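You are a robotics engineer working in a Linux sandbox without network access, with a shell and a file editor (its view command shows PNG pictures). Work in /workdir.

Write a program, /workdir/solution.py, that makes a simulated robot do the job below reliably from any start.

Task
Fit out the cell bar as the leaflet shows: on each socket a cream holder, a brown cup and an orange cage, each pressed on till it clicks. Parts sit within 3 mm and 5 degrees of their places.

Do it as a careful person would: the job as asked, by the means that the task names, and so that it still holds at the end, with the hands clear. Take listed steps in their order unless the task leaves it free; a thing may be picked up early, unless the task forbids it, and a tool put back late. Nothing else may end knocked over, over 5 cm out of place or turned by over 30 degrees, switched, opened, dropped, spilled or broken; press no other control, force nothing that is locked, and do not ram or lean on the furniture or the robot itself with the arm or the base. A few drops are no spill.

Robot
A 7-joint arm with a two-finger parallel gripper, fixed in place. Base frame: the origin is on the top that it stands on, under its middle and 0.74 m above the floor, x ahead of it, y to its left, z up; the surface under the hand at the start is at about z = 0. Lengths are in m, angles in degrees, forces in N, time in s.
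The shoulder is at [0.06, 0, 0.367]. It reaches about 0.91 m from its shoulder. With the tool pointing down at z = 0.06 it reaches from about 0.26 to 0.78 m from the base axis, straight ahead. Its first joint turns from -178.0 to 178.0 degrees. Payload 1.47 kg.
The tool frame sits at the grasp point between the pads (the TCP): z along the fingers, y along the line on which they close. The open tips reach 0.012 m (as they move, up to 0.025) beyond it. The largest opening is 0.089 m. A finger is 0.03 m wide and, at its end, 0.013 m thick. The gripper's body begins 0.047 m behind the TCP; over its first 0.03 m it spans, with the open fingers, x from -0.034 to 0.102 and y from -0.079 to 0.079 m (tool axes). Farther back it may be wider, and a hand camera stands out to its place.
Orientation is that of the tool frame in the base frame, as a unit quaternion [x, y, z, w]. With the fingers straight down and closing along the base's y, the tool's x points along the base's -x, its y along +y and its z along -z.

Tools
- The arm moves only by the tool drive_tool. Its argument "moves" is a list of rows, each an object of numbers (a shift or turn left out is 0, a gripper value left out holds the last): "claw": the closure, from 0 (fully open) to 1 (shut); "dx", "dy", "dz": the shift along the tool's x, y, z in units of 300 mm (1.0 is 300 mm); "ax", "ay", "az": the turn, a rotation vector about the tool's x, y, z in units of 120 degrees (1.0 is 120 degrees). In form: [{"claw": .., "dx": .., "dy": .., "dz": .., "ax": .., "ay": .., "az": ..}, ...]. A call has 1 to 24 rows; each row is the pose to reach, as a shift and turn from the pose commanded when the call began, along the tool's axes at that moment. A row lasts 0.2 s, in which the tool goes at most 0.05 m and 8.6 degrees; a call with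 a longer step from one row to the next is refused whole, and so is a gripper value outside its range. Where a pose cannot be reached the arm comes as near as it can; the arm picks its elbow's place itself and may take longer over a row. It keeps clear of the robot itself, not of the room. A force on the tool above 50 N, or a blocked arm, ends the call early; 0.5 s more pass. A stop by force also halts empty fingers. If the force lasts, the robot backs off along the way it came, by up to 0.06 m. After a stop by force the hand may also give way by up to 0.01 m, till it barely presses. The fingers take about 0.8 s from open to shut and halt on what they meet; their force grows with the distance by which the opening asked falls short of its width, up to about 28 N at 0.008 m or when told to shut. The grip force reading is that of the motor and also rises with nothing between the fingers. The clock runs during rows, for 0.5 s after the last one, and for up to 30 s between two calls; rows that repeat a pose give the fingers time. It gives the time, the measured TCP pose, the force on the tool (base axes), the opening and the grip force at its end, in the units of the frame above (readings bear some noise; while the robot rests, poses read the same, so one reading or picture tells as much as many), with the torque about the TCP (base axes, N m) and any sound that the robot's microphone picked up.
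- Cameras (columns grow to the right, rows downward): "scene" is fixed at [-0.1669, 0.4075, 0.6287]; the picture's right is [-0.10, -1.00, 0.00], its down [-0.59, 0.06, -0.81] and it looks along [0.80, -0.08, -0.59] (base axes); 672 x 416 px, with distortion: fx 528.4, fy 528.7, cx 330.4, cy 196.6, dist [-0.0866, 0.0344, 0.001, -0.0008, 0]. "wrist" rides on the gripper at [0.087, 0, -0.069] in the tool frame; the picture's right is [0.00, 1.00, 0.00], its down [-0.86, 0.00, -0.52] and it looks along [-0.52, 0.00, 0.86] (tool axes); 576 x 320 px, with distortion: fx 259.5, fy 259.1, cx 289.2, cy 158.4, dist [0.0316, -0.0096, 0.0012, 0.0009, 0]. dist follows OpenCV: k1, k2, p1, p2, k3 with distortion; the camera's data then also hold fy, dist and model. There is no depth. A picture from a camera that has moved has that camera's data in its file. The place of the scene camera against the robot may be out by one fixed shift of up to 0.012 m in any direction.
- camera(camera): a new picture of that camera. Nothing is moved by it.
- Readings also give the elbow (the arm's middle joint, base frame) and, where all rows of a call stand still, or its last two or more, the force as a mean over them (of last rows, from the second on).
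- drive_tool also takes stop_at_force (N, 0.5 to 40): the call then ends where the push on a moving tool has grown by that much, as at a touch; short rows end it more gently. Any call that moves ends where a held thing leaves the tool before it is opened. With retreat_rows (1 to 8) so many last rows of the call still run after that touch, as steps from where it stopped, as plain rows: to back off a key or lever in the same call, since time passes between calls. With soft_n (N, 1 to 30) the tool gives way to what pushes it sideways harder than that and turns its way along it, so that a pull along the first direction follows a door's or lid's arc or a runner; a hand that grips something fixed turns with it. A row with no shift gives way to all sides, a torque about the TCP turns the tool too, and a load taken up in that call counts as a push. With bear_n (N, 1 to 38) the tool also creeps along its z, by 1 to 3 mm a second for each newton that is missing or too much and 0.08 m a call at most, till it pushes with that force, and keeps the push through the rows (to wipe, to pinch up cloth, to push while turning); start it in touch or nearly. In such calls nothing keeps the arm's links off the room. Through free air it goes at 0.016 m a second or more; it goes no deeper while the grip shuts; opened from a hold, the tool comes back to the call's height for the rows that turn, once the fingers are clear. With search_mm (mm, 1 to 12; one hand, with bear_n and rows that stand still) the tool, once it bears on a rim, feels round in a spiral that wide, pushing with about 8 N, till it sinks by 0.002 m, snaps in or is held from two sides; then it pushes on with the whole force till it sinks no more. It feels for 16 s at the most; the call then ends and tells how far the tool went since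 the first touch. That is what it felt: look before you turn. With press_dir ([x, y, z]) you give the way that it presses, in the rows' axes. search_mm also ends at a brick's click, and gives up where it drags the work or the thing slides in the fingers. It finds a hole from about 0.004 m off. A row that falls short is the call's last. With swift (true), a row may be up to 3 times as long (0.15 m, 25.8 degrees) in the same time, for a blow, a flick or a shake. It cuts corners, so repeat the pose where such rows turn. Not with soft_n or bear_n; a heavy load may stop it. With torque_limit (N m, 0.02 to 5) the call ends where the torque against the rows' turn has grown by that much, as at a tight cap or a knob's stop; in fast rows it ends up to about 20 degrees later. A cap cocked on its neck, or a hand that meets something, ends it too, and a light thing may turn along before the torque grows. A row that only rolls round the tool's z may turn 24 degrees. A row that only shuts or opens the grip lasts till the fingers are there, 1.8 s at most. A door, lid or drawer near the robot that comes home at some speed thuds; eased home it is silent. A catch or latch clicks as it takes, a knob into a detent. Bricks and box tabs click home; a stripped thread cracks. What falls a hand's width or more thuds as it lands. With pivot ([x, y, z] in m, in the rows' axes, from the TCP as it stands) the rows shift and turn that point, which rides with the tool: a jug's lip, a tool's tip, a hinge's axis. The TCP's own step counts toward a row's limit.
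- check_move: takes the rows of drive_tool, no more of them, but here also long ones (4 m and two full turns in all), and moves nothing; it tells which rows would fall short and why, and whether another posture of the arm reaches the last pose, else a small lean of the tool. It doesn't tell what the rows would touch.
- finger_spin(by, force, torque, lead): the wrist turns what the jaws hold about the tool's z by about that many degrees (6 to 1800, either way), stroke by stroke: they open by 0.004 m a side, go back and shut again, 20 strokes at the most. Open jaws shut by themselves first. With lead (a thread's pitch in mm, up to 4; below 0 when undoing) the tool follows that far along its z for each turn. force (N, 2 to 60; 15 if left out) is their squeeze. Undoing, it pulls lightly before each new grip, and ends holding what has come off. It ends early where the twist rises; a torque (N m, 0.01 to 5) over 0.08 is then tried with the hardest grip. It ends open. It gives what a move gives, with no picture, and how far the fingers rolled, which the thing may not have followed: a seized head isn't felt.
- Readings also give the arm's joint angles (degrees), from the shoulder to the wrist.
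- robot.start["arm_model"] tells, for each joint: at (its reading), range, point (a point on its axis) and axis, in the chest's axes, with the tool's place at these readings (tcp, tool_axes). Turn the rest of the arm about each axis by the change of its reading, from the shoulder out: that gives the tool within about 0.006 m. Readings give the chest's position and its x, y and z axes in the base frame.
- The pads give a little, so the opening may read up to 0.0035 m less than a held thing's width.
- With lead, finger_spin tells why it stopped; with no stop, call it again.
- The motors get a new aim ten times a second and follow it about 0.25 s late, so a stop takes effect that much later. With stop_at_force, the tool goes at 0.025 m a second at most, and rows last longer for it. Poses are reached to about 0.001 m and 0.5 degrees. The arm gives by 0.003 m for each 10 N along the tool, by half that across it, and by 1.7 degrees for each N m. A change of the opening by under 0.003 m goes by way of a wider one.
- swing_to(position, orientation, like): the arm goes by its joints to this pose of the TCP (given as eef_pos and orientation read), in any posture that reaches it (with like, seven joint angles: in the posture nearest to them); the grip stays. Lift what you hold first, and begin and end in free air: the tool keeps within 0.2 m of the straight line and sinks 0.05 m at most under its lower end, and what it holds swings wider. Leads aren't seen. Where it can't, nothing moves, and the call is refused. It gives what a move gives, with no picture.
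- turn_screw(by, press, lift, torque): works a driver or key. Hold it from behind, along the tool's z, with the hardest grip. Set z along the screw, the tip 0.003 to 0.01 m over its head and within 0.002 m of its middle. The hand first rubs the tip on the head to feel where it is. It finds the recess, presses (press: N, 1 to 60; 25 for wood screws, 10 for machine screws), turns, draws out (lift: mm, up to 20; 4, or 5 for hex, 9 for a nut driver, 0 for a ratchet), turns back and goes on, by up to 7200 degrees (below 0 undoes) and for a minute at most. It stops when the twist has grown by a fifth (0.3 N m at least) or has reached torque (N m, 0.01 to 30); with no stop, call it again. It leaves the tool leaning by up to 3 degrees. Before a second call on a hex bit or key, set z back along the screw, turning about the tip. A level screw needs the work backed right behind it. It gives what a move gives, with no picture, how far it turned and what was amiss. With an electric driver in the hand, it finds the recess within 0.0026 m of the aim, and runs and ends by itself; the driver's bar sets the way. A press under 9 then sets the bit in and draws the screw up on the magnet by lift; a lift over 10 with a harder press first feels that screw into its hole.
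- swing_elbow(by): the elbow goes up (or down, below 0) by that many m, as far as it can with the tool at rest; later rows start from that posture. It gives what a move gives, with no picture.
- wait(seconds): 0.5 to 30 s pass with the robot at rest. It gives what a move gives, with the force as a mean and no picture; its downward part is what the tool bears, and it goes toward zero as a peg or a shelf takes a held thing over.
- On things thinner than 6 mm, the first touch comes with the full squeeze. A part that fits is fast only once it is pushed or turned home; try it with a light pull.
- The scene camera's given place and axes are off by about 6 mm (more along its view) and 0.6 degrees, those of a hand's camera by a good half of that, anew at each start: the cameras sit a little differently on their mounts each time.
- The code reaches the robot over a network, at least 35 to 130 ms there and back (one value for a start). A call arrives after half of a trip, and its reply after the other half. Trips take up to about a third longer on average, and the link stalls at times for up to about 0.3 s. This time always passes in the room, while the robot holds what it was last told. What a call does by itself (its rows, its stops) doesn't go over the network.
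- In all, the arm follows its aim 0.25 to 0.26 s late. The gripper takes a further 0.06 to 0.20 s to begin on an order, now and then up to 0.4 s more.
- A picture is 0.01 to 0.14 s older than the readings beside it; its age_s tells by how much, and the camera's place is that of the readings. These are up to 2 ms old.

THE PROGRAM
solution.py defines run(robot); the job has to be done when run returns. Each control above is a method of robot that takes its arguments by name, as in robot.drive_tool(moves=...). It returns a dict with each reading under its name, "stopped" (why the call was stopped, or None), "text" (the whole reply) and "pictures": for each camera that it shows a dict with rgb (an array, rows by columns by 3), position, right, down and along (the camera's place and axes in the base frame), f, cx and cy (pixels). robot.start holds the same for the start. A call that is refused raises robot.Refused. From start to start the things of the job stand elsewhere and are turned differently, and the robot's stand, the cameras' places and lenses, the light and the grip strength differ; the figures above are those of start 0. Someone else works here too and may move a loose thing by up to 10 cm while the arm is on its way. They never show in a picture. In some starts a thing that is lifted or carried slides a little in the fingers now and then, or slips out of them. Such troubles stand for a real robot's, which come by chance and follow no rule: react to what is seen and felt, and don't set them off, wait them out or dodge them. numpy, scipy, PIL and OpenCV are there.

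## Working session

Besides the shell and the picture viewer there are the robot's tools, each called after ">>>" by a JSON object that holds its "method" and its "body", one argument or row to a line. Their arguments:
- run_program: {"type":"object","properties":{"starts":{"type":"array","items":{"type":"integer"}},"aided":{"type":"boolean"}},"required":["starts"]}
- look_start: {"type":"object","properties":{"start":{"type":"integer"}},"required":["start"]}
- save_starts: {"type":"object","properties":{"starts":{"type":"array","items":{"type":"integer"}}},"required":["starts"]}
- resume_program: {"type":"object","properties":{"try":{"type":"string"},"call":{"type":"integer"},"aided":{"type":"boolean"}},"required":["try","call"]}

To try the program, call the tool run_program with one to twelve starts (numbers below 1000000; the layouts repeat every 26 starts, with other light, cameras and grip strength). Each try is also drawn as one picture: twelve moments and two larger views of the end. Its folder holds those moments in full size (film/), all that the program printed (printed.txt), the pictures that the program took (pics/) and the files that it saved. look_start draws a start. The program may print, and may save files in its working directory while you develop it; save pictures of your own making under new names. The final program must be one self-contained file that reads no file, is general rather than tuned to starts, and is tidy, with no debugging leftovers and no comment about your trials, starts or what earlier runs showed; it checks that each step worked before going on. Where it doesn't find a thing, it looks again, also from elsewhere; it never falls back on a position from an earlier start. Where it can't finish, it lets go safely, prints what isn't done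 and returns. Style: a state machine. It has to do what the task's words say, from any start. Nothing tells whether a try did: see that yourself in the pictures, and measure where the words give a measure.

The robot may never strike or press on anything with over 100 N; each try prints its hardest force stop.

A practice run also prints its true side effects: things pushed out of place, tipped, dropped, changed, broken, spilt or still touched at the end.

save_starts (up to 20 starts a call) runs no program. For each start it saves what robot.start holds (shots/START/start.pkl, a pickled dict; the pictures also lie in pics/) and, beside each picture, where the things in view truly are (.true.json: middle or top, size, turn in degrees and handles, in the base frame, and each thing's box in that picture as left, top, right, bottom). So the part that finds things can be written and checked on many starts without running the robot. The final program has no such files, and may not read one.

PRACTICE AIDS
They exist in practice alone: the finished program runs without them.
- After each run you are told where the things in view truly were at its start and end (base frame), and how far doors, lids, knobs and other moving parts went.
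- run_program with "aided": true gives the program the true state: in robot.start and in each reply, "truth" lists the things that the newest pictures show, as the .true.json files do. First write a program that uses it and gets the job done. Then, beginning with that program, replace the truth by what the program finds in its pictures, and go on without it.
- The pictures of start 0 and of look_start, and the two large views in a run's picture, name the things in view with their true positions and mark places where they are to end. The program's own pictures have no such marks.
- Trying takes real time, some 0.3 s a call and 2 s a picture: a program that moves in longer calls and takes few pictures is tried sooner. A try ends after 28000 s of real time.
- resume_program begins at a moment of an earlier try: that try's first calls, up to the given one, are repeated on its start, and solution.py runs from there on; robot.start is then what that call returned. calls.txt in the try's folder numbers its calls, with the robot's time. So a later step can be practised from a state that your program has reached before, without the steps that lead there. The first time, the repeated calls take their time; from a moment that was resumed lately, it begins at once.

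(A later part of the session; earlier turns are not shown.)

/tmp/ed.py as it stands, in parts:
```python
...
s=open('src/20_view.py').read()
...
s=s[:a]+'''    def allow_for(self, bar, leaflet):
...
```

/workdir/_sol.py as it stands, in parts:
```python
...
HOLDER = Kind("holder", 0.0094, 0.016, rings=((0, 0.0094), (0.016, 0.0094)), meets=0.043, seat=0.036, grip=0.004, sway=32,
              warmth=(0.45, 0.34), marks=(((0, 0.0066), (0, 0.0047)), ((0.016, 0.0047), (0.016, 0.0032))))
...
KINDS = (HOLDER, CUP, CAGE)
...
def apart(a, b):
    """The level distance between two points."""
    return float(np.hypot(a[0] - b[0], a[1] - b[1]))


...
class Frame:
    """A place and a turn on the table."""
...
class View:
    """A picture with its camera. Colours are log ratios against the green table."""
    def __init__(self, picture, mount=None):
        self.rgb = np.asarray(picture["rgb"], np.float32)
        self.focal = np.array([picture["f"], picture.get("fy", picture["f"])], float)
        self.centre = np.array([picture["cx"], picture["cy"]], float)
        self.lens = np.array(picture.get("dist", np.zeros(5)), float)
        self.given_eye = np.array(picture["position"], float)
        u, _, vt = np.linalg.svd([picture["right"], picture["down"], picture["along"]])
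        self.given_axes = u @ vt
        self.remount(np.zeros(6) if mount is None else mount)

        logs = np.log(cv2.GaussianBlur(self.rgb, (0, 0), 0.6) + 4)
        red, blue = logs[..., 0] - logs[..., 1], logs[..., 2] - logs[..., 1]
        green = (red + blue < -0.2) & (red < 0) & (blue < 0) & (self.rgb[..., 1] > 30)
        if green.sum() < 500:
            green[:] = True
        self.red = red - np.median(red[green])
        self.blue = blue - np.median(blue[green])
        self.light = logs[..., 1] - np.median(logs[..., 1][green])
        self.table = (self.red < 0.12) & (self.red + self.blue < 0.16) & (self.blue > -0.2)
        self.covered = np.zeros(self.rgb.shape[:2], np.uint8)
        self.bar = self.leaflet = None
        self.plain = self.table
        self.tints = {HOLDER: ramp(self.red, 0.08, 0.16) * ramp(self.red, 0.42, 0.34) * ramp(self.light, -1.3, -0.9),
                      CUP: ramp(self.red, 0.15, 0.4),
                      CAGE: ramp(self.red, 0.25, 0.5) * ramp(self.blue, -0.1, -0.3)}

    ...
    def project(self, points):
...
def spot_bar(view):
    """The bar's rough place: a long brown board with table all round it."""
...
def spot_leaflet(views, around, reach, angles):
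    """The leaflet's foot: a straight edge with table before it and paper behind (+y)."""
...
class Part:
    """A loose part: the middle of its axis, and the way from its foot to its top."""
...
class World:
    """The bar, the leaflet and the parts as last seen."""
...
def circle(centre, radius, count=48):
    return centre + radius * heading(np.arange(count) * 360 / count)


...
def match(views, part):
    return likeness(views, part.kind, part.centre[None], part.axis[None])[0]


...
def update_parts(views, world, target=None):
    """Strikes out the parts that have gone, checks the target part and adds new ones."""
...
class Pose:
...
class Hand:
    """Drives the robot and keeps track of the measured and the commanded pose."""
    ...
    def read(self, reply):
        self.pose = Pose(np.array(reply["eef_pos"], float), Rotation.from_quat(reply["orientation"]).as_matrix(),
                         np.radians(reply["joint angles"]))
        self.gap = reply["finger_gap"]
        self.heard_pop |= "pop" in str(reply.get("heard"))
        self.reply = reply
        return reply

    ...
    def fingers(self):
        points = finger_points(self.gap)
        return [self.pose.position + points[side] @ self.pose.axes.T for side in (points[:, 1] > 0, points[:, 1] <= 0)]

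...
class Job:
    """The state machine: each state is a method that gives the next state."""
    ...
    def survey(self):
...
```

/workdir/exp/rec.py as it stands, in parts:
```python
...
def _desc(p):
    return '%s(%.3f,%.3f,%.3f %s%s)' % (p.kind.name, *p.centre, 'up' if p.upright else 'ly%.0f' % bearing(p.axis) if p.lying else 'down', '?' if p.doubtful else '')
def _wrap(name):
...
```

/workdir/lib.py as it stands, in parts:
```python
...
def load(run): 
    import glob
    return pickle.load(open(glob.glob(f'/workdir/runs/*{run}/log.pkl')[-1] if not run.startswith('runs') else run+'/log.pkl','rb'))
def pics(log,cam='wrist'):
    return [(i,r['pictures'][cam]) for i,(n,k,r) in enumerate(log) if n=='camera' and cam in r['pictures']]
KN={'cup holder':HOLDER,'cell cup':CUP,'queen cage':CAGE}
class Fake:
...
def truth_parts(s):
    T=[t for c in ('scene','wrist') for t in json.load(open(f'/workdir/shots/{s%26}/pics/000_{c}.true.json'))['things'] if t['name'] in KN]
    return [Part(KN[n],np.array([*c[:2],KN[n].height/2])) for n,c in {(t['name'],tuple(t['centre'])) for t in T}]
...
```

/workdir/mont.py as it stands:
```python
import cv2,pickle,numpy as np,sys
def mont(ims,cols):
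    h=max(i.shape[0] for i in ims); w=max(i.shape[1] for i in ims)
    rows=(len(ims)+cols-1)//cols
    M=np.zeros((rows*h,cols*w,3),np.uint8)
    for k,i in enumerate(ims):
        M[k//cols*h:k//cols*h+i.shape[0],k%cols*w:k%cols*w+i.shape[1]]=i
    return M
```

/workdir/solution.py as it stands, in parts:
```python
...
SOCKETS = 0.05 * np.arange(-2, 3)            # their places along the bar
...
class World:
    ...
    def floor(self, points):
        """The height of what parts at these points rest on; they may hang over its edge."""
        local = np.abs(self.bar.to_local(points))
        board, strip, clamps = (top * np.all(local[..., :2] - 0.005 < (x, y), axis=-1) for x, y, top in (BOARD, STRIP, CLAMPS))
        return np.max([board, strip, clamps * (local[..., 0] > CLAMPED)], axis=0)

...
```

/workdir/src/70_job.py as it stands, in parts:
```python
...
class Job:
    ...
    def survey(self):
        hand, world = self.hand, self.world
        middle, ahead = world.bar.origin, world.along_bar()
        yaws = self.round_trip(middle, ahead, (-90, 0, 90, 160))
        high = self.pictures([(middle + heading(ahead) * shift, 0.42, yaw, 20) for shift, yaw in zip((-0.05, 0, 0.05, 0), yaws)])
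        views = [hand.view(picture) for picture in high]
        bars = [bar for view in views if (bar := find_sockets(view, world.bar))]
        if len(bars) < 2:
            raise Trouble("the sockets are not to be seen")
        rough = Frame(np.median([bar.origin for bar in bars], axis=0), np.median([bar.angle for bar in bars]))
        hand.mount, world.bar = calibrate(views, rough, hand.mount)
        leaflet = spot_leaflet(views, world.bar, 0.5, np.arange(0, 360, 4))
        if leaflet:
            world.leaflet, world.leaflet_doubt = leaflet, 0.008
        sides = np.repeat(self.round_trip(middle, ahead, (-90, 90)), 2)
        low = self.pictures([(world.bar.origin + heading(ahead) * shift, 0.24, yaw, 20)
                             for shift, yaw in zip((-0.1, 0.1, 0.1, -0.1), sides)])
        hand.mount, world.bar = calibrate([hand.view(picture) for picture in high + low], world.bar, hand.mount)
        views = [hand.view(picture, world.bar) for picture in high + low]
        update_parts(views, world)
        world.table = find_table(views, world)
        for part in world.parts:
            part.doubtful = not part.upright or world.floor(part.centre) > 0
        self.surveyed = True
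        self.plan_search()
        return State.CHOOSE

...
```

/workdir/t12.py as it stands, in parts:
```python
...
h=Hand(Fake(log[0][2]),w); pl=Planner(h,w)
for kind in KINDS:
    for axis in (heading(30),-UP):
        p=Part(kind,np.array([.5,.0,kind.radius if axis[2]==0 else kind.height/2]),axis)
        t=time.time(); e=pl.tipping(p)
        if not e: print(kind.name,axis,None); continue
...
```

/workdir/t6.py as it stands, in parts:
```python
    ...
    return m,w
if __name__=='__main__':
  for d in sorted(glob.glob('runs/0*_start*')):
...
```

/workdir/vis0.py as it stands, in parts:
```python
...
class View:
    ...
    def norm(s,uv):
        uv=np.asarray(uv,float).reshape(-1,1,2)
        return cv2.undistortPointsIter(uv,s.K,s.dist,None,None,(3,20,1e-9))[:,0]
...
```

```bash
cd /workdir && cat > t70.py <<'E'
from lib import *
from PIL import Image
states=pickle.load(open('runs/049_start113/states.pkl','rb')); log=load('049_start113')
st=[s for s in states if s[1]=='choose'][0]
w=World(); w.bar=Frame(*st[3]); w.leaflet=Frame(*st[4]); w.leaflet_doubt=0.008
w.parts=[Part(KINDS[k],c,a,d,s) for k,c,a,d,s,_ in st[6]]
h=Hand(Fake(log[0][2]),w); h.mount=st[2]
p0=log[0][2]['pictures']['wrist']; C0=np.array([p0['right'],p0['down'],p0['along']]); CT=C0@h.pose.axes
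def view(n,gap):
    j=json.load(open(f'runs/048_start113/pics/{n:03d}_wrist.json')); j['rgb']=np.array(Image.open(f'runs/048_start113/pics/{n:03d}_wrist.png').convert('RGB'))
    axes=np.array([j['right'],j['down'],j['along']]).T@CT
    h.pose=Pose(np.array(j['position'])-axes@h.eye,axes); h.gap=gap
    return h.view(dict(j,fingers=h.fingers()),w.bar)
def d(p): return '%s(%.3f,%.3f,%.3f %s%s)'%(p.kind.name,*p.centre,'up' if p.upright else 'ly' if p.lying else 'down','?' if p.doubtful else '')
def show(t): print(t,[d(p) for p in w.parts if p.kind is HOLDER], len(w.parts))
def near(x,y): return min((p for p in w.parts if p.kind is HOLDER),key=lambda p:apart(p.centre,np.array([x,y,0])))
show('survey')
t=near(.632,.175); update_parts([view(26,.034)],w,t); show(26); t.doubtful=True; w.handled.add(HOLDER)
update_parts([view(40,.089),view(43,.089)],w); show('40,43')
for n in (47,66,83,100):
    v=view(n,.034); t=min((p for p in w.parts if p.kind is HOLDER),key=lambda p:np.linalg.norm(v.project(p.centre)-[289,135]))
    update_parts([v],w,t); show((n,d(t))); w.parts.remove(t); w.fitted[w.fitted.index(0)]+=1
E
timeout 300 python3 t70.py; sed -n 19,21p runs/048_start113/calls.txt; sed -n 90,112p runs/048_start113/calls.txt | tr '\n' ';'
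```

```text
survey ['holder(0.607,-0.005,0.008 up)', 'holder(0.647,0.044,0.008 up)', 'holder(0.632,0.175,0.008 up)', 'holder(0.473,0.224,0.008 up)', 'holder(0.677,0.205,0.008 up)'] 15
26 ['holder(0.607,-0.005,0.008 up)', 'holder(0.647,0.044,0.008 up)', 'holder(0.633,0.175,0.008 up)', 'holder(0.473,0.224,0.008 up)', 'holder(0.677,0.205,0.008 up)'] 15
40,43 ['holder(0.607,-0.005,0.008 up)', 'holder(0.647,0.044,0.008 up)', 'holder(0.473,0.224,0.008 up)', 'holder(0.677,0.205,0.008 up)', 'holder(0.714,0.127,0.008 up?)'] 15
(47, 'holder(0.677,0.205,0.008 up)') ['holder(0.607,-0.005,0.008 up)', 'holder(0.647,0.044,0.008 up)', 'holder(0.473,0.224,0.008 up)', 'holder(0.677,0.205,0.008 up)', 'holder(0.714,0.127,0.008 up?)'] 15
(66, 'holder(0.647,0.044,0.008 up)') ['holder(0.607,-0.005,0.008 up)', 'holder(0.647,0.044,0.008 up)', 'holder(0.473,0.224,0.008 up)', 'holder(0.714,0.127,0.008 up?)'] 14
(83, 'holder(0.607,-0.005,0.008 up)') ['holder(0.607,-0.005,0.008 up)', 'holder(0.473,0.224,0.008 up)', 'holder(0.714,0.127,0.008 up?)'] 13
(100, 'holder(0.473,0.224,0.008 up)') ['holder(0.473,0.224,0.008 up)', 'holder(0.714,0.127,0.008 up?)'] 12
19 35.6 s drive_tool
20 37.8 s swing_to
21 38.0 s camera
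90 171.1 s drive_tool;91 172.6 s drive_tool;92 174.0 s drive_tool;93 184.1 s wait;94 185.1 s drive_tool;95 188.2 s wait;96 189.3 s drive_tool;97 192.4 s wait;98 193.5 s drive_tool;99 196.4 s swing_to;100 197.8 s drive_tool;101 198.1 s camera;102 200.4 s swing_to;103 200.5 s camera;104 203.3 s swing_to;105 203.4 s camera;106 206.0 s swing_to;107 206.1 s camera;108 209.2 s drive_tool;109 210.4 s swing_to;110 210.6 s camera;111 214.8 s drive_tool;112 215.8 s drive_tool;
```

```bash
cd /workdir && cat src/60_plan.py; sed -n '1,/^class Job/p' src/70_job.py
```

```text
# ---------------------------------------------------------------- planning errands

YAWS = np.arange(0, 360, 10.0)
PLAY = 0.0065             # between an open finger and the part
LEAST_ROOM = 0.0025
HALF_FINGER = 0.0155
STEEPEST = 66             # the most that the hand can lean at the table
OVERHANG = -0.011         # held at this crossing, a part reaches the table before the leaning fingers do
# The hand's tilt, where the part crosses the fingertips' edge, and a cost for gripping so.
STYLES = ((0, 0, 0), (0, 0.005, 0.8), (0, -0.005, 0.8), (10, -0.004, 2), (-10, 0.004, 2), (0, 0.009, 2.5), (0, -0.009, 2.5),
          (10, -0.009, 3), (-10, 0.009, 3), (0, 0.013, 4), (0, -0.013, 4), (20, -0.009, 4), (-20, 0.009, 4),
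          (30, -0.009, 6), (-30, 0.009, 6), (30, -0.011, 7), (-30, 0.011, 7), (40, -0.009, 8), (-40, 0.009, 8), (50, -0.009, 10))
# For tight corners: the hand both leans and stands away from what is in the way, or it reaches in under it.
ODD_STYLES = (*((side * tilt, side * crossing, 12) for tilt in (10, 20, 30) for crossing in (0, 0.004, 0.008) for side in (1, -1)),
              (50, -0.012, 13), (58, OVERHANG, 13), (STEEPEST, OVERHANG, 13), (STEEPEST, -0.014, 14))


@dataclass
class Errand:
    """How a part is taken, and where it goes."""
    part: Part
    load: Part            # the part as it will lie in the hand
    pose: Pose
    hover: Pose
    cost: float
    tilt: float           # the hand's tilt as it lets go
    index: int = None     # the part's socket; None if it is put down on the table


def width(load):
    """A load's span from finger to finger."""
    return load.kind.height * abs(load.axis[1]) + 2 * load.kind.radius * np.hypot(load.axis[0], load.axis[2])


def open_gap(load):
    return width(load) + 2 * PLAY


def held_as(kind, axis, tilt, crossing, clear):
    """How a part lies in a hand at yaw 0 whose fingertips end `clear` over the floor; None if they would miss it."""
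    axes = tool_axes(0, tilt)
    up, load = UP @ axes, Part(kind, np.zeros(3), axis @ axes)
    middle, highest = (kind.radius, kind.radius - 0.002) if abs(axis[2]) < 0.5 else (kind.height / 2, kind.height - 0.005)
    edge = clear + HALF_FINGER * abs(up[0]) + crossing * up[0]
    load.centre = np.array([crossing, 0, tip_reach(width(load))]) + up * (middle - edge)
    return load if edge <= highest else None


def to_lowest(load, axes):
    """From the TCP to the point under the load's middle that is level with its lowest point."""
    return at_height(axes @ load.centre, np.min(load.outline() @ axes[2]))


def strain(joints):
    """A cost for postures near the joints' ends or with the elbow turned out."""
    angles = np.abs(np.degrees(joints))
    return angles[:, 2] / 30 + angles[:, 4] / 150 + np.maximum(angles[:, [3, 6]] - [168, 130], 0) @ [1 / 5, 1 / 30]


def scarce(room):
    """A cost that grows as the room left for the hand runs out."""
    return np.maximum(0.010 - room, 0) ** 2 * 1e5


def cheapest(errands):
    return min(filter(None, errands), key=lambda errand: errand.cost, default=None)


class Planner:
    def __init__(self, hand, world):
        self.hand, self.world = hand, world

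    def carry_height(self):
        """A height for a carried part's lowest point that clears all parts."""
        return max([self.world.stack(k)[1] for k in range(len(SOCKETS))] + [CAGE.height]) + 0.016

    def lane(self, ends, starts, axes, gap, skip):
        """Straight runs of the open hand: the postures at their starts and ends, and their cost."""
        linkage = self.hand.linkage
        room = self.hand.room(ends, axes, gap, None, skip)
        start_joints, end_joints = np.zeros((2, len(ends), 7))
        live = room > LEAST_ROOM
        if live.any():
            end_joints[live], reached = linkage.solve(ends[live], axes[live])
            start_joints[live], also = linkage.solve(starts[live], axes[live], end_joints[live])
            room[live] *= reached & also & (np.abs(start_joints - end_joints)[live].max(axis=1) < 0.7)
        for joints in self.hand.barred:
            room *= np.degrees(np.abs(start_joints - joints).max(axis=1)) > 15
        for share in (0, 0.12, 0.25, 0.45, 0.7, 1):
            live = room > LEAST_ROOM
            if live.any():
                joints = (end_joints + share * (start_joints - end_joints))[live]
                places = (ends + share * (starts - ends))[live]
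                room[live] = np.minimum(room[live], self.hand.room(places, axes[live], gap, None, skip, joints))
        turn = np.degrees(np.abs(start_joints[:, 6] - self.hand.pose.joints[6]))
        cost = scarce(room) + np.maximum(strain(start_joints), strain(end_joints)) + turn / 200
        return start_joints, end_joints, np.where(room > LEAST_ROOM, cost, np.inf)

    def lowest(self, part):
        """How near the fingertips may come to what a part lies on."""
        return LEAST_ROOM + 0.0005 if self.world.floor(part.centre) else 0.0015

    def sight(self, part, eyes):
        """How far the lines of sight to a part's top pass from other things."""
        top = at_height(part.centre, part.outline()[..., 2].max())
        shares = np.linspace(0.06, 1, 24)[:, None]
        return self.world.distance(top + shares * (eyes[:, None] - top), part).min(axis=1)

    def take(self, part, load, axes, extra, tilt, index=None):
        """The errand with the best free one of these turns of the hand, or None."""
        ends = part.centre - axes @ load.centre
        starts = ends - axes[:, :, 2] * np.minimum(self.carry_height() / np.maximum(-axes[:, 2:, 2], 0.1), 0.12)
        start_joints, end_joints, cost = self.lane(ends, starts, axes, open_gap(load), part)
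        cost += extra + 4 * (self.sight(part, starts + axes @ self.hand.eye) < 0.006)
        k = np.argmin(cost)
        pose, hover = Pose(ends[k], axes[k], end_joints[k]), Pose(starts[k], axes[k], start_joints[k])
        return Errand(part, load, pose, hover, cost[k], tilt, index) if np.isfinite(cost[k]) else None

    def landings(self, load, tilt, place, index=None):
        """The free poses from which the load can go straight down onto a place, with their costs; the best first."""
        axes = tool_axes(YAWS, tilt)
        ends = place - np.array([to_lowest(load, turn) for turn in axes])
        starts = ends + UP * max(self.carry_height() - place[2], 0.03)
        joints, _, cost = self.lane(ends, starts, axes, open_gap(load), index)
        return [(Pose(starts[k], axes[k], joints[k]), cost[k]) for k in np.argsort(cost) if np.isfinite(cost[k])]

    def seatings(self, load, tilt, index):
        return self.landings(load, tilt, self.world.socket(index) + UP * load.kind.seat, index)

    def fitting_grips(self, kind, index):
        """The grips with which a part can be put on this socket, the plainest first: load, tilt and cost."""
        for tilt, crossing, extra in STYLES:
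            load = held_as(kind, UP, tilt, crossing, kind.grip)
            if load and (seatings := self.seatings(load, tilt, index)):
                yield load, tilt, extra, seatings[0][1]

    def fitting(self, parts, index):
        """The best errand that takes one of these upright parts to the socket."""
        best = None
        for load, tilt, extra, effort in self.fitting_grips(parts[0].kind, index) if parts else ():
            if best and best.cost < extra + 1:
                break
            best = cheapest([best] + [self.take(part, load, tool_axes(YAWS, tilt), extra + effort, tilt, index) for part in parts])
        return best

    def pushing(self, kind, index):
        """The pose from which the shut fingers can press on a socket's part, and that part as it then lies to the hand."""
        for tilt in (0, -10, 10, -20, 20):
            up = UP @ tool_axes(0, tilt)
            load = Part(kind, [-HALF_FINGER * np.sign(tilt), 0, tip_reach(0)] - up * kind.height / 2, up)
            for pose, _ in self.seatings(load, tilt, index):
                return pose, load
        raise Trouble("the way to the socket is not free")

    def tipping(self, part):
        """The errand that turns a part by a quarter: from its head onto its side, or from there onto its foot."""
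        kind = part.kind
        if part.lying:
            tilt = min(STEEPEST + kind.sway - 90, 0)
            load, yaws = held_as(kind, heading(0), tilt, OVERHANG, self.lowest(part)), bearing(part.axis[None])
        else:
            tilt, yaws = 0, YAWS
            load = held_as(kind, -UP, tilt, OVERHANG, kind.height - 0.011)
        return self.take(part, load, tool_axes(yaws, tilt), 0, STEEPEST)

    def shifting(self, part):
        """The best errand that just moves a part to a clear place."""
        lengthwise, clear = bearing(part.axis[None]), self.lowest(part)
        # Each way: the part's axis at yaw 0, the hand's yaws, how far from its middle it is taken, and a cost.
        ways = [(heading(turn), lengthwise - turn, 0, 0) for turn in (0, 90, 180, 270)]
        if not part.lying:
            ways, clear = [(part.axis, YAWS, 0, 0)], CAGE.grip if part.kind is CAGE else 0.0035
            ways += [(part.axis, YAWS, 0.028 * part.axis[2], 3)] if part.kind is CAGE else []
        elif part.kind is CAGE:
            ways += [(heading(turn), lengthwise - turn + [0, -12, 12], aside, 3) for turn in (0, 180) for aside in (-0.024, 0.024)]
        else:
            ways += [(heading(45), YAWS, 0, 3)]
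        best = None
        for (tilt, crossing, extra), (axis, yaws, aside, cost) in product(STYLES + ODD_STYLES, ways):
            load = held_as(part.kind, axis, tilt, crossing, clear)
            if load and not (best and best.cost < extra + cost):
                load.centre += aside * load.axis
                best = cheapest([best, self.take(part, load, tool_axes(yaws, tilt), extra + cost, tilt)])
        return best

    def unseating(self, part):
        """The best errand that takes off a part that sits badly on its socket."""
        lean = Rotation.align_vectors(part.axis, UP)[0].as_matrix()
        return cheapest(self.take(part, load, lean @ tool_axes(YAWS, tilt), extra, tilt) for tilt, crossing, extra in STYLES
                        if (load := held_as(part.kind, UP, tilt, crossing, part.kind.grip)))

    def unblocking(self, place, is_free, spared=None):
        """The errand that moves a part near a place, if it is such parts that keep it from being free."""
        everything = self.world.parts
        near = [q for q in everything if q is not spared and not q.doubtful and apart(q.centre, place) < 0.16]
        near.sort(key=lambda q: apart(q.centre, place))
        for count, neighbour in enumerate(near[:5], 1):
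            self.world.parts = [q for q in everything if q not in near[:count]]
            freed = is_free()
            self.world.parts = everything
            if freed and (errand := self.shifting(neighbour)):
                return errand
        return None

    def freeing(self, parts):
        """An errand that brings one of these parts nearer to being fitted."""
        tips = (self.tipping(part) for part in parts if not part.upright)
        others = (self.unblocking(part.centre, partial(self.shifting, part), part) for part in parts)
        return next(filter(None, chain(tips, map(self.shifting, parts), others)), None)

    def errand(self, parts, index):
        """The next errand towards putting one of these parts on the socket, or None."""
        def socket_is_free():
            return any(self.fitting_grips(parts[0].kind, index))

        if not socket_is_free():
            return self.unblocking(self.world.socket(index), socket_is_free)
        return self.fitting([part for part in parts if part.upright], index) or self.freeing(parts)

    def clearing(self, load, tilt, near):
        """A roomy place to put the load down where it can be taken again, and the pose over it."""
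        spots = self.world.table
        room = self.world.distance(spots + 0.008 * UP, within=0.07)
        reach = np.hypot(*(spots - self.hand.linkage.shoulder)[:, :2].T)
        cost = np.linalg.norm(spots - at_height(near, 0), axis=1) + 3 * np.maximum(np.abs(reach - 0.45) - 0.1, 0)
        cost += 6 * np.maximum(0.07 - room, 0)
        for k in [k for k in np.argsort(cost) if room[k] > 0.03][:600:15]:
            for pose, effort in self.landings(load, tilt, spots[k])[:18:2]:
                part = pose.carries(load).settled()
                if effort < 7 and (part.upright or self.tipping(part)):
                    return spots[k], pose
        raise Trouble(f"there is no place to put the {load.kind.name} down")


# ---------------------------------------------------------------- the job

class State(Enum):
    FIND_BAR = auto()     # get the bar's rough place
    SURVEY = auto()       # measure the bar, the camera's mounting and the parts
    CHOOSE = auto()       # decide what comes next
    SEARCH = auto()       # look over the table for a missing part
    STUDY = auto()        # look at a part from all sides
    APPROACH = auto()     # go over the part and check that it is there
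    TAKE = auto()
    CARRY = auto()
    PRESS = auto()        # press the part on till it clicks
    PUT_DOWN = auto()     # stand the part on the table instead
    LET_GO = auto()
    INSPECT = auto()      # check what the sockets carry
    PUSH_HOME = auto()    # press on a part that sits loosely on its socket
    RECOVER = auto()
    PARK = auto()
    DONE = auto()


MOST_ROUNDS = 110         # choices in all; a job without trouble takes 19
MOST_SETBACKS = 12


class Job:
```

```bash
cd /workdir && cat > t71.py <<'E'
exec(open('t70.py').read().split("show('survey')")[0])
w.parts=[]
V=[view(n,.089) for n in (4,7,9,12,14,17,20,22)]
update_parts(V,w); show('survey of 048')
print([d(p) for p in w.parts])
for p in w.parts:
    if p.kind is HOLDER: print(d(p),[round(float(match([view(n,.089)],p)),2) for n in (4,7,9,12,14,17,20,22)])
import cv2
ims=[cv2.imread(f'runs/048_start113/pics/{n:03d}_wrist.png') for n in (4,7,9,12,14,17,20,22)]
for im,v in zip(ims,V):
    for p in w.parts:
        if p.kind is HOLDER: cv2.circle(im,tuple(int(a) for a in v.project(p.centre)),12,(255,0,255),1)
cv2.imwrite('/tmp/s.png',np.vstack([np.hstack((ims+[ims[0]*0])[i:i+3]) for i in (0,3,6)]))
E
timeout 300 python3 t71.py
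```

```text
survey of 048 ['holder(0.647,0.044,0.008 up?)', 'holder(0.607,-0.005,0.008 up?)', 'holder(0.473,0.224,0.008 up?)', 'holder(0.632,0.175,0.008 up?)', 'holder(0.677,0.205,0.008 up?)'] 15
['cage(0.215,0.064,0.034 up?)', 'cage(0.331,0.182,0.034 up?)', 'cage(0.451,-0.047,0.034 up?)', 'cage(0.364,-0.034,0.034 up?)', 'cage(0.442,0.007,0.034 up?)', 'holder(0.647,0.044,0.008 up?)', 'holder(0.607,-0.005,0.008 up?)', 'holder(0.473,0.224,0.008 up?)', 'holder(0.632,0.175,0.008 up?)', 'holder(0.677,0.205,0.008 up?)', 'cup(0.650,0.115,0.007 up?)', 'cup(0.542,-0.050,0.007 up?)', 'cup(0.402,0.236,0.007 up?)', 'cup(0.320,-0.040,0.007 up?)', 'cup(0.408,0.135,0.007 up?)']
holder(0.647,0.044,0.008 up?) [0.95, 0.95, 0.95, 0.95, nan, 0.95, nan, nan]
holder(0.607,-0.005,0.008 up?) [0.95, nan, 0.95, 0.95, nan, 0.95, 0.95, nan]
holder(0.473,0.224,0.008 up?) [0.95, 0.95, 0.93, 0.93, nan, 0.94, nan, nan]
holder(0.632,0.175,0.008 up?) [nan, 0.95, 0.95, nan, nan, nan, 0.95, nan]
holder(0.677,0.205,0.008 up?) [nan, 0.95, 0.95, nan, nan, nan, nan, nan]
```

```bash
cd /workdir && cat > t72.py <<'E'
# offline replay of a clean run's FIND_BAR + SURVEY from its saved pictures
from lib import *
from PIL import Image
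import _sol
log=load('049_start113'); start=log[0][2]
def d(p): return '%s(%.3f,%.3f,%.3f %s%s)'%(p.kind.name,*p.centre,'up' if p.upright else 'ly' if p.lying else 'down','?' if p.doubtful else '')
def pic(f):
    j=json.load(open(f[:-4]+'.json')); j['rgb']=np.array(Image.open(f).convert('RGB')); return j
def replay(run):
    job=Job(Fake(start)); h,w=job.hand,job.world
    p0=start['pictures']['wrist']; CT=np.array([p0['right'],p0['down'],p0['along']])@h.pose.axes
    def wrist(f,gap=.0888):
        j=pic(f); axes=np.array([j['right'],j['down'],j['along']]).T@CT
        h.pose=Pose(np.array(j['position'])-axes@h.eye,axes,h.pose.joints); h.gap=gap
        return dict(j,fingers=h.fingers())
    scene=View(pic(sorted(glob.glob(f'runs/{run}/pics/*_scene.png'))[1]))
    w.bar=spot_bar(scene); w.leaflet=spot_leaflet([scene,scene],w.bar,0.5,np.arange(0,360,4))
    W=sorted(glob.glob(f'runs/{run}/pics/*_wrist.png'))[1:]
    batches=[W[:4],W[4:8]]
    job.pictures=lambda wishes:[wrist(f) for f in batches.pop(0)]
    job.survey()
    return job,wrist,W
if __name__=='__main__':
    for run in sys.argv[1:]:
        job,_,_=replay(run); w=job.world
        print(run,job.hand.mount,w.leaflet,[sum(p.kind is k for p in w.parts) for k in KINDS],[d(p) for p in w.parts if p.kind is HOLDER or p.doubtful])
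E
timeout 500 python3 t72.py 048_start113 049_start113
```

```text
048_start113 [-0.0007  0.0042  0.0066 -0.0014 -0.0012 -0.0006] Frame(origin=array([ 0.51  , -0.1297,  0.    ]), angle=187.0) [7, 5, 5] ['holder(0.607,-0.005,0.008 up)', 'holder(0.647,0.044,0.008 up)', 'holder(0.632,0.175,0.008 up)', 'holder(0.677,0.205,0.008 up)', 'holder(0.473,0.224,0.008 up)', 'holder(0.301,-0.393,0.008 up)', 'holder(0.300,-0.348,0.008 up)']
049_start113 [-0.0007  0.0039  0.0065 -0.0009 -0.0011 -0.0004] Frame(origin=array([ 0.5103, -0.1296,  0.    ]), angle=187.0) [5, 5, 5] ['holder(0.607,-0.005,0.008 up)', 'holder(0.632,0.175,0.008 up)', 'holder(0.647,0.044,0.008 up)', 'holder(0.473,0.224,0.008 up)', 'holder(0.677,0.205,0.008 up)']
```

View /tmp/s.png

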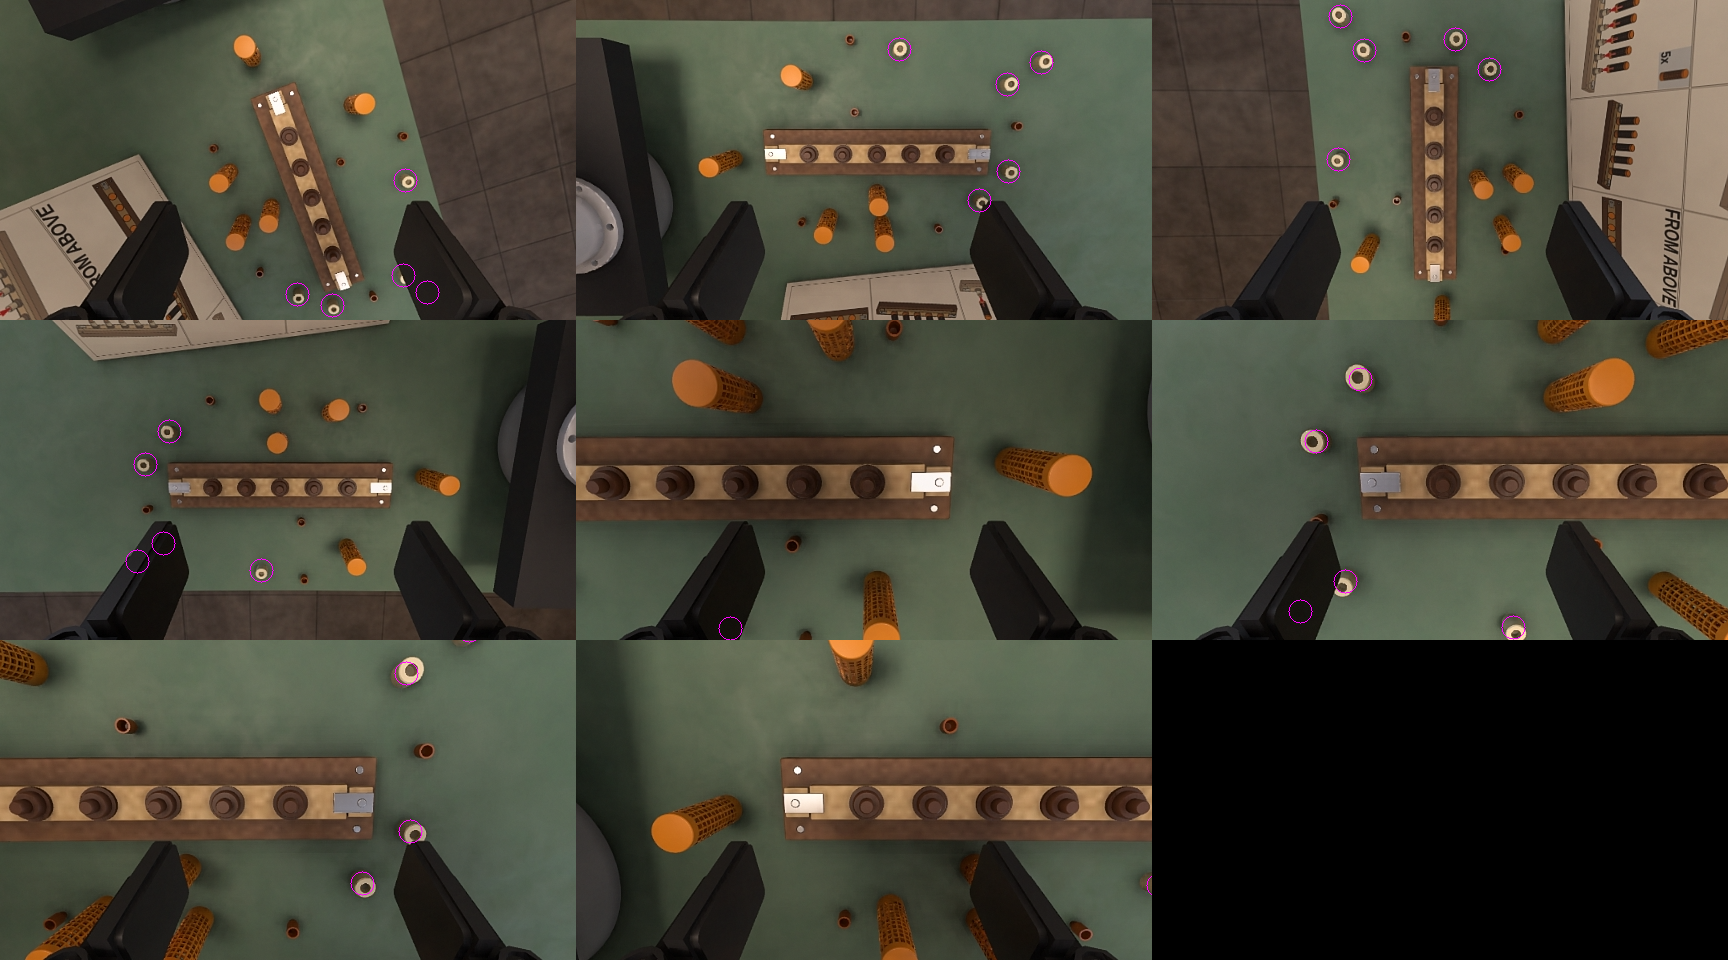

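```bash
cd /workdir && nproc && cat > t73.py <<'E'
from t72 import *
from multiprocessing import Pool
def one(run):
    try:
        job,wrist,W=replay(run); w,h=job.world,job.hand
        s=int(run.split('start')[1]); T=truth_parts(s)
        views=[h.view(wrist(f),w.bar) for f in W[:8]]
        out=[]
        for p in w.parts:
            m=np.array([match([v],p) for v in views]); real=any(t.kind is p.kind and apart(t.centre,p.centre)<0.006 for t in T)
            out.append((run,real,d(p),int(np.sum(m>0.55)),int(np.sum(~np.isnan(m))),round(float(apart(p.centre,w.bar.origin)),2),p.doubtful))
        return out
    except Exception as e: return [(run,None,repr(e)[:80],0,0,0,0)]
if __name__=='__main__':
    runs=[os.path.basename(r) for pat in sys.argv[1:] for r in sorted(glob.glob(f'runs/{pat}_start*'))]
    with Pool(4) as P: R=sum(P.map(one,runs),[])
    print(len(runs),'runs; real parts',sum(r[1]==True for r in R),'doubtful among them',sum(r[1]==True and r[6] for r in R),'views matching:',np.bincount([r[3] for r in R if r[1]]),'farthest',max(r[5] for r in R if r[1]))
    for r in R:
        if not r[1] or r[3]<2: print(r)
E
OMP_NUM_THREADS=1 OPENBLAS_NUM_THREADS=1 timeout 560 python3 t73.py 037 038 042 048
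```

```text
2
48 runs; real parts 179 doubtful among them 0 views matching: [ 0  3 10 20 31 34 37 41  3] farthest 0.29
('037_start74', None, "IndexError('list index out of range')", 0, 0, 0, 0)
('037_start75', None, "IndexError('list index out of range')", 0, 0, 0, 0)
('037_start76', None, "IndexError('list index out of range')", 0, 0, 0, 0)
('037_start77', None, "IndexError('list index out of range')", 0, 0, 0, 0)
('037_start78', None, "IndexError('list index out of range')", 0, 0, 0, 0)
('037_start79', None, "IndexError('list index out of range')", 0, 0, 0, 0)
('037_start80', None, "IndexError('list index out of range')", 0, 0, 0, 0)
('037_start81', None, "IndexError('list index out of range')", 0, 0, 0, 0)
('037_start82', None, "IndexError('list index out of range')", 0, 0, 0, 0)
('037_start83', None, "IndexError('list index out of range')", 0, 0, 0, 0)
('037_start84', None, "IndexError('list index out of range')", 0, 0, 0, 0)
('037_start85', None, "IndexError('list index out of range')", 0, 0, 0, 0)
('038_start86', None, "IndexError('list index out of range')", 0, 0, 0, 0)
('038_start87', None, "IndexError('list index out of range')", 0, 0, 0, 0)
('038_start88', None, "IndexError('list index out of range')", 0, 0, 0, 0)
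('038_start89', None, "IndexError('list index out of range')", 0, 0, 0, 0)
('038_start90', None, "IndexError('list index out of range')", 0, 0, 0, 0)
('038_start91', None, "IndexError('list index out of range')", 0, 0, 0, 0)
('038_start92', None, "IndexError('list index out of range')", 0, 0, 0, 0)
('038_start93', None, "IndexError('list index out of range')", 0, 0, 0, 0)
('038_start94', None, "IndexError('list index out of range')", 0, 0, 0, 0)
('038_start95', None, "IndexError('list index out of range')", 0, 0, 0, 0)
('038_start96', None, "IndexError('list index out of range')", 0, 0, 0, 0)
('038_start97', None, "IndexError('list index out of range')", 0, 0, 0, 0)
('042_start100', None, "IndexError('list index out of range')", 0, 0, 0, 0)
('042_start101', None, "IndexError('list index out of range')", 0, 0, 0, 0)
('042_start102', None, "IndexError('list index out of range')", 0, 0, 0, 0)
('042_start103', None, "IndexError('list index out of range')", 0, 0, 0, 0)
('042_start104', None, "IndexError('list index out of range')", 0, 0, 0, 0)
('042_start105', None, "IndexError('list index out of range')", 0, 0, 0, 0)
('042_start106', None, "IndexError('list index out of range')", 0, 0, 0, 0)
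('042_start107', None, "IndexError('list index out of range')", 0, 0, 0, 0)
('042_start108', None, "IndexError('list index out of range')", 0, 0, 0, 0)
('042_start109', None, "IndexError('list index out of range')", 0, 0, 0, 0)
('042_start98', None, "IndexError('list index out of range')", 0, 0, 0, 0)
('042_start99', None, "IndexError('list index out of range')", 0, 0, 0, 0)
('048_start110', True, 'cage(0.703,0.346,0.034 up)', 1, 1, 0.29, np.False_)
('048_start111', True, 'holder(0.175,0.252,0.008 up)', 1, 1, 0.28, np.False_)
('048_start113', False, 'holder(0.301,-0.393,0.008 up)', 1, 1, 0.49, np.False_)
('048_start113', False, 'holder(0.300,-0.348,0.008 up)', 1, 1, 0.45, np.False_)
('048_start120', True, 'cup(0.097,-0.150,0.007 up)', 1, 3, 0.25, np.False_)
```

```bash
cd /workdir && python3 - <<'E'
p='src/70_job.py'; s=open(p).read()
old="""        for part in world.parts:
            part.doubtful = not part.upright or world.floor(part.centre) > 0
"""
new="""        for kind in KINDS:
            for rank, part in enumerate(part for part in world.parts if part.kind is kind):      # the clearest come first
                part.doubtful = rank >= len(SOCKETS) or not part.upright or world.floor(part.centre) > 0
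"""
assert s.count(old)==1
open(p,'w').write(s.replace(old,new))
E
cat src/*.py > solution.py && cp solution.py final_v3.py && diff final_v2.py final_v3.py
timeout 400 python3 t72.py 048_start113 048_start120; sed -n 1,40p solution.py
```

```text
1373,1374c1373,1375
<         for part in world.parts:
<             part.doubtful = not part.upright or world.floor(part.centre) > 0
---
>         for kind in KINDS:
>             for rank, part in enumerate(part for part in world.parts if part.kind is kind):      # the clearest come first
>                 part.doubtful = rank >= len(SOCKETS) or not part.upright or world.floor(part.centre) > 0
048_start113 [-0.0007  0.0042  0.0066 -0.0014 -0.0012 -0.0006] Frame(origin=array([ 0.51  , -0.1297,  0.    ]), angle=187.0) [7, 5, 5] ['holder(0.607,-0.005,0.008 up)', 'holder(0.647,0.044,0.008 up)', 'holder(0.632,0.175,0.008 up)', 'holder(0.677,0.205,0.008 up)', 'holder(0.473,0.224,0.008 up)', 'holder(0.301,-0.393,0.008 up?)', 'holder(0.300,-0.348,0.008 up?)']
048_start120 [ 0.0016  0.0002  0.0042 -0.0033 -0.0084 -0.005 ] Frame(origin=array([ 0.3292, -0.3091,  0.    ]), angle=176.0) [5, 5, 5] ['holder(0.543,-0.084,0.008 up)', 'holder(0.449,0.010,0.008 up)', 'holder(0.420,-0.220,0.008 up)', 'holder(0.270,-0.150,0.008 up)', 'holder(0.341,-0.013,0.008 up)']
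"""Fits out a queen cell bar: five holders, then five cups, then five cages.

Lengths are in metres and angles in degrees, in the robot's base frame.
"""
from dataclasses import dataclass, field
from enum import Enum, auto
from functools import partial
from itertools import chain, product

import cv2
import numpy as np
from scipy.optimize import least_squares
from scipy.spatial.transform import Rotation

UP = np.array([0.0, 0.0, 1.0])


class Trouble(Exception):
    """A step did not work out."""


@dataclass(frozen=True)
class Kind:
    """A sort of part: a body of revolution that stands on its foot."""
    name: str
    radius: float
    height: float
    rings: tuple      # (height, radius) of the circles that span its outline
    meets: float      # height of its foot where it first meets what it goes on
    seat: float       # height of its foot when it is home
    grip: float       # height of the fingertips over its foot
    sway: float       # from this lean it still falls back onto its foot
    warmth: tuple     # red over blue at the place of its top on a socket: without it, and with it
    marks: tuple      # pairs of a brighter and a darker circle that tell its foot from its top


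HOLDER = Kind("holder", 0.0094, 0.016, rings=((0, 0.0094), (0.016, 0.0094)), meets=0.043, seat=0.036, grip=0.004, sway=32,
              warmth=(0.45, 0.34), marks=(((0, 0.0066), (0, 0.0047)), ((0.016, 0.0047), (0.016, 0.0032))))
CUP = Kind("cup", 0.006, 0.015, rings=((0, 0.0032), (0.0055, 0.006), (0.015, 0.006)), meets=0.052, seat=0.0465, grip=0.0075,
           sway=20, warmth=(0.38, 0.6), marks=(((0.015, 0.0054), (0.015, 0.0035)),))
```

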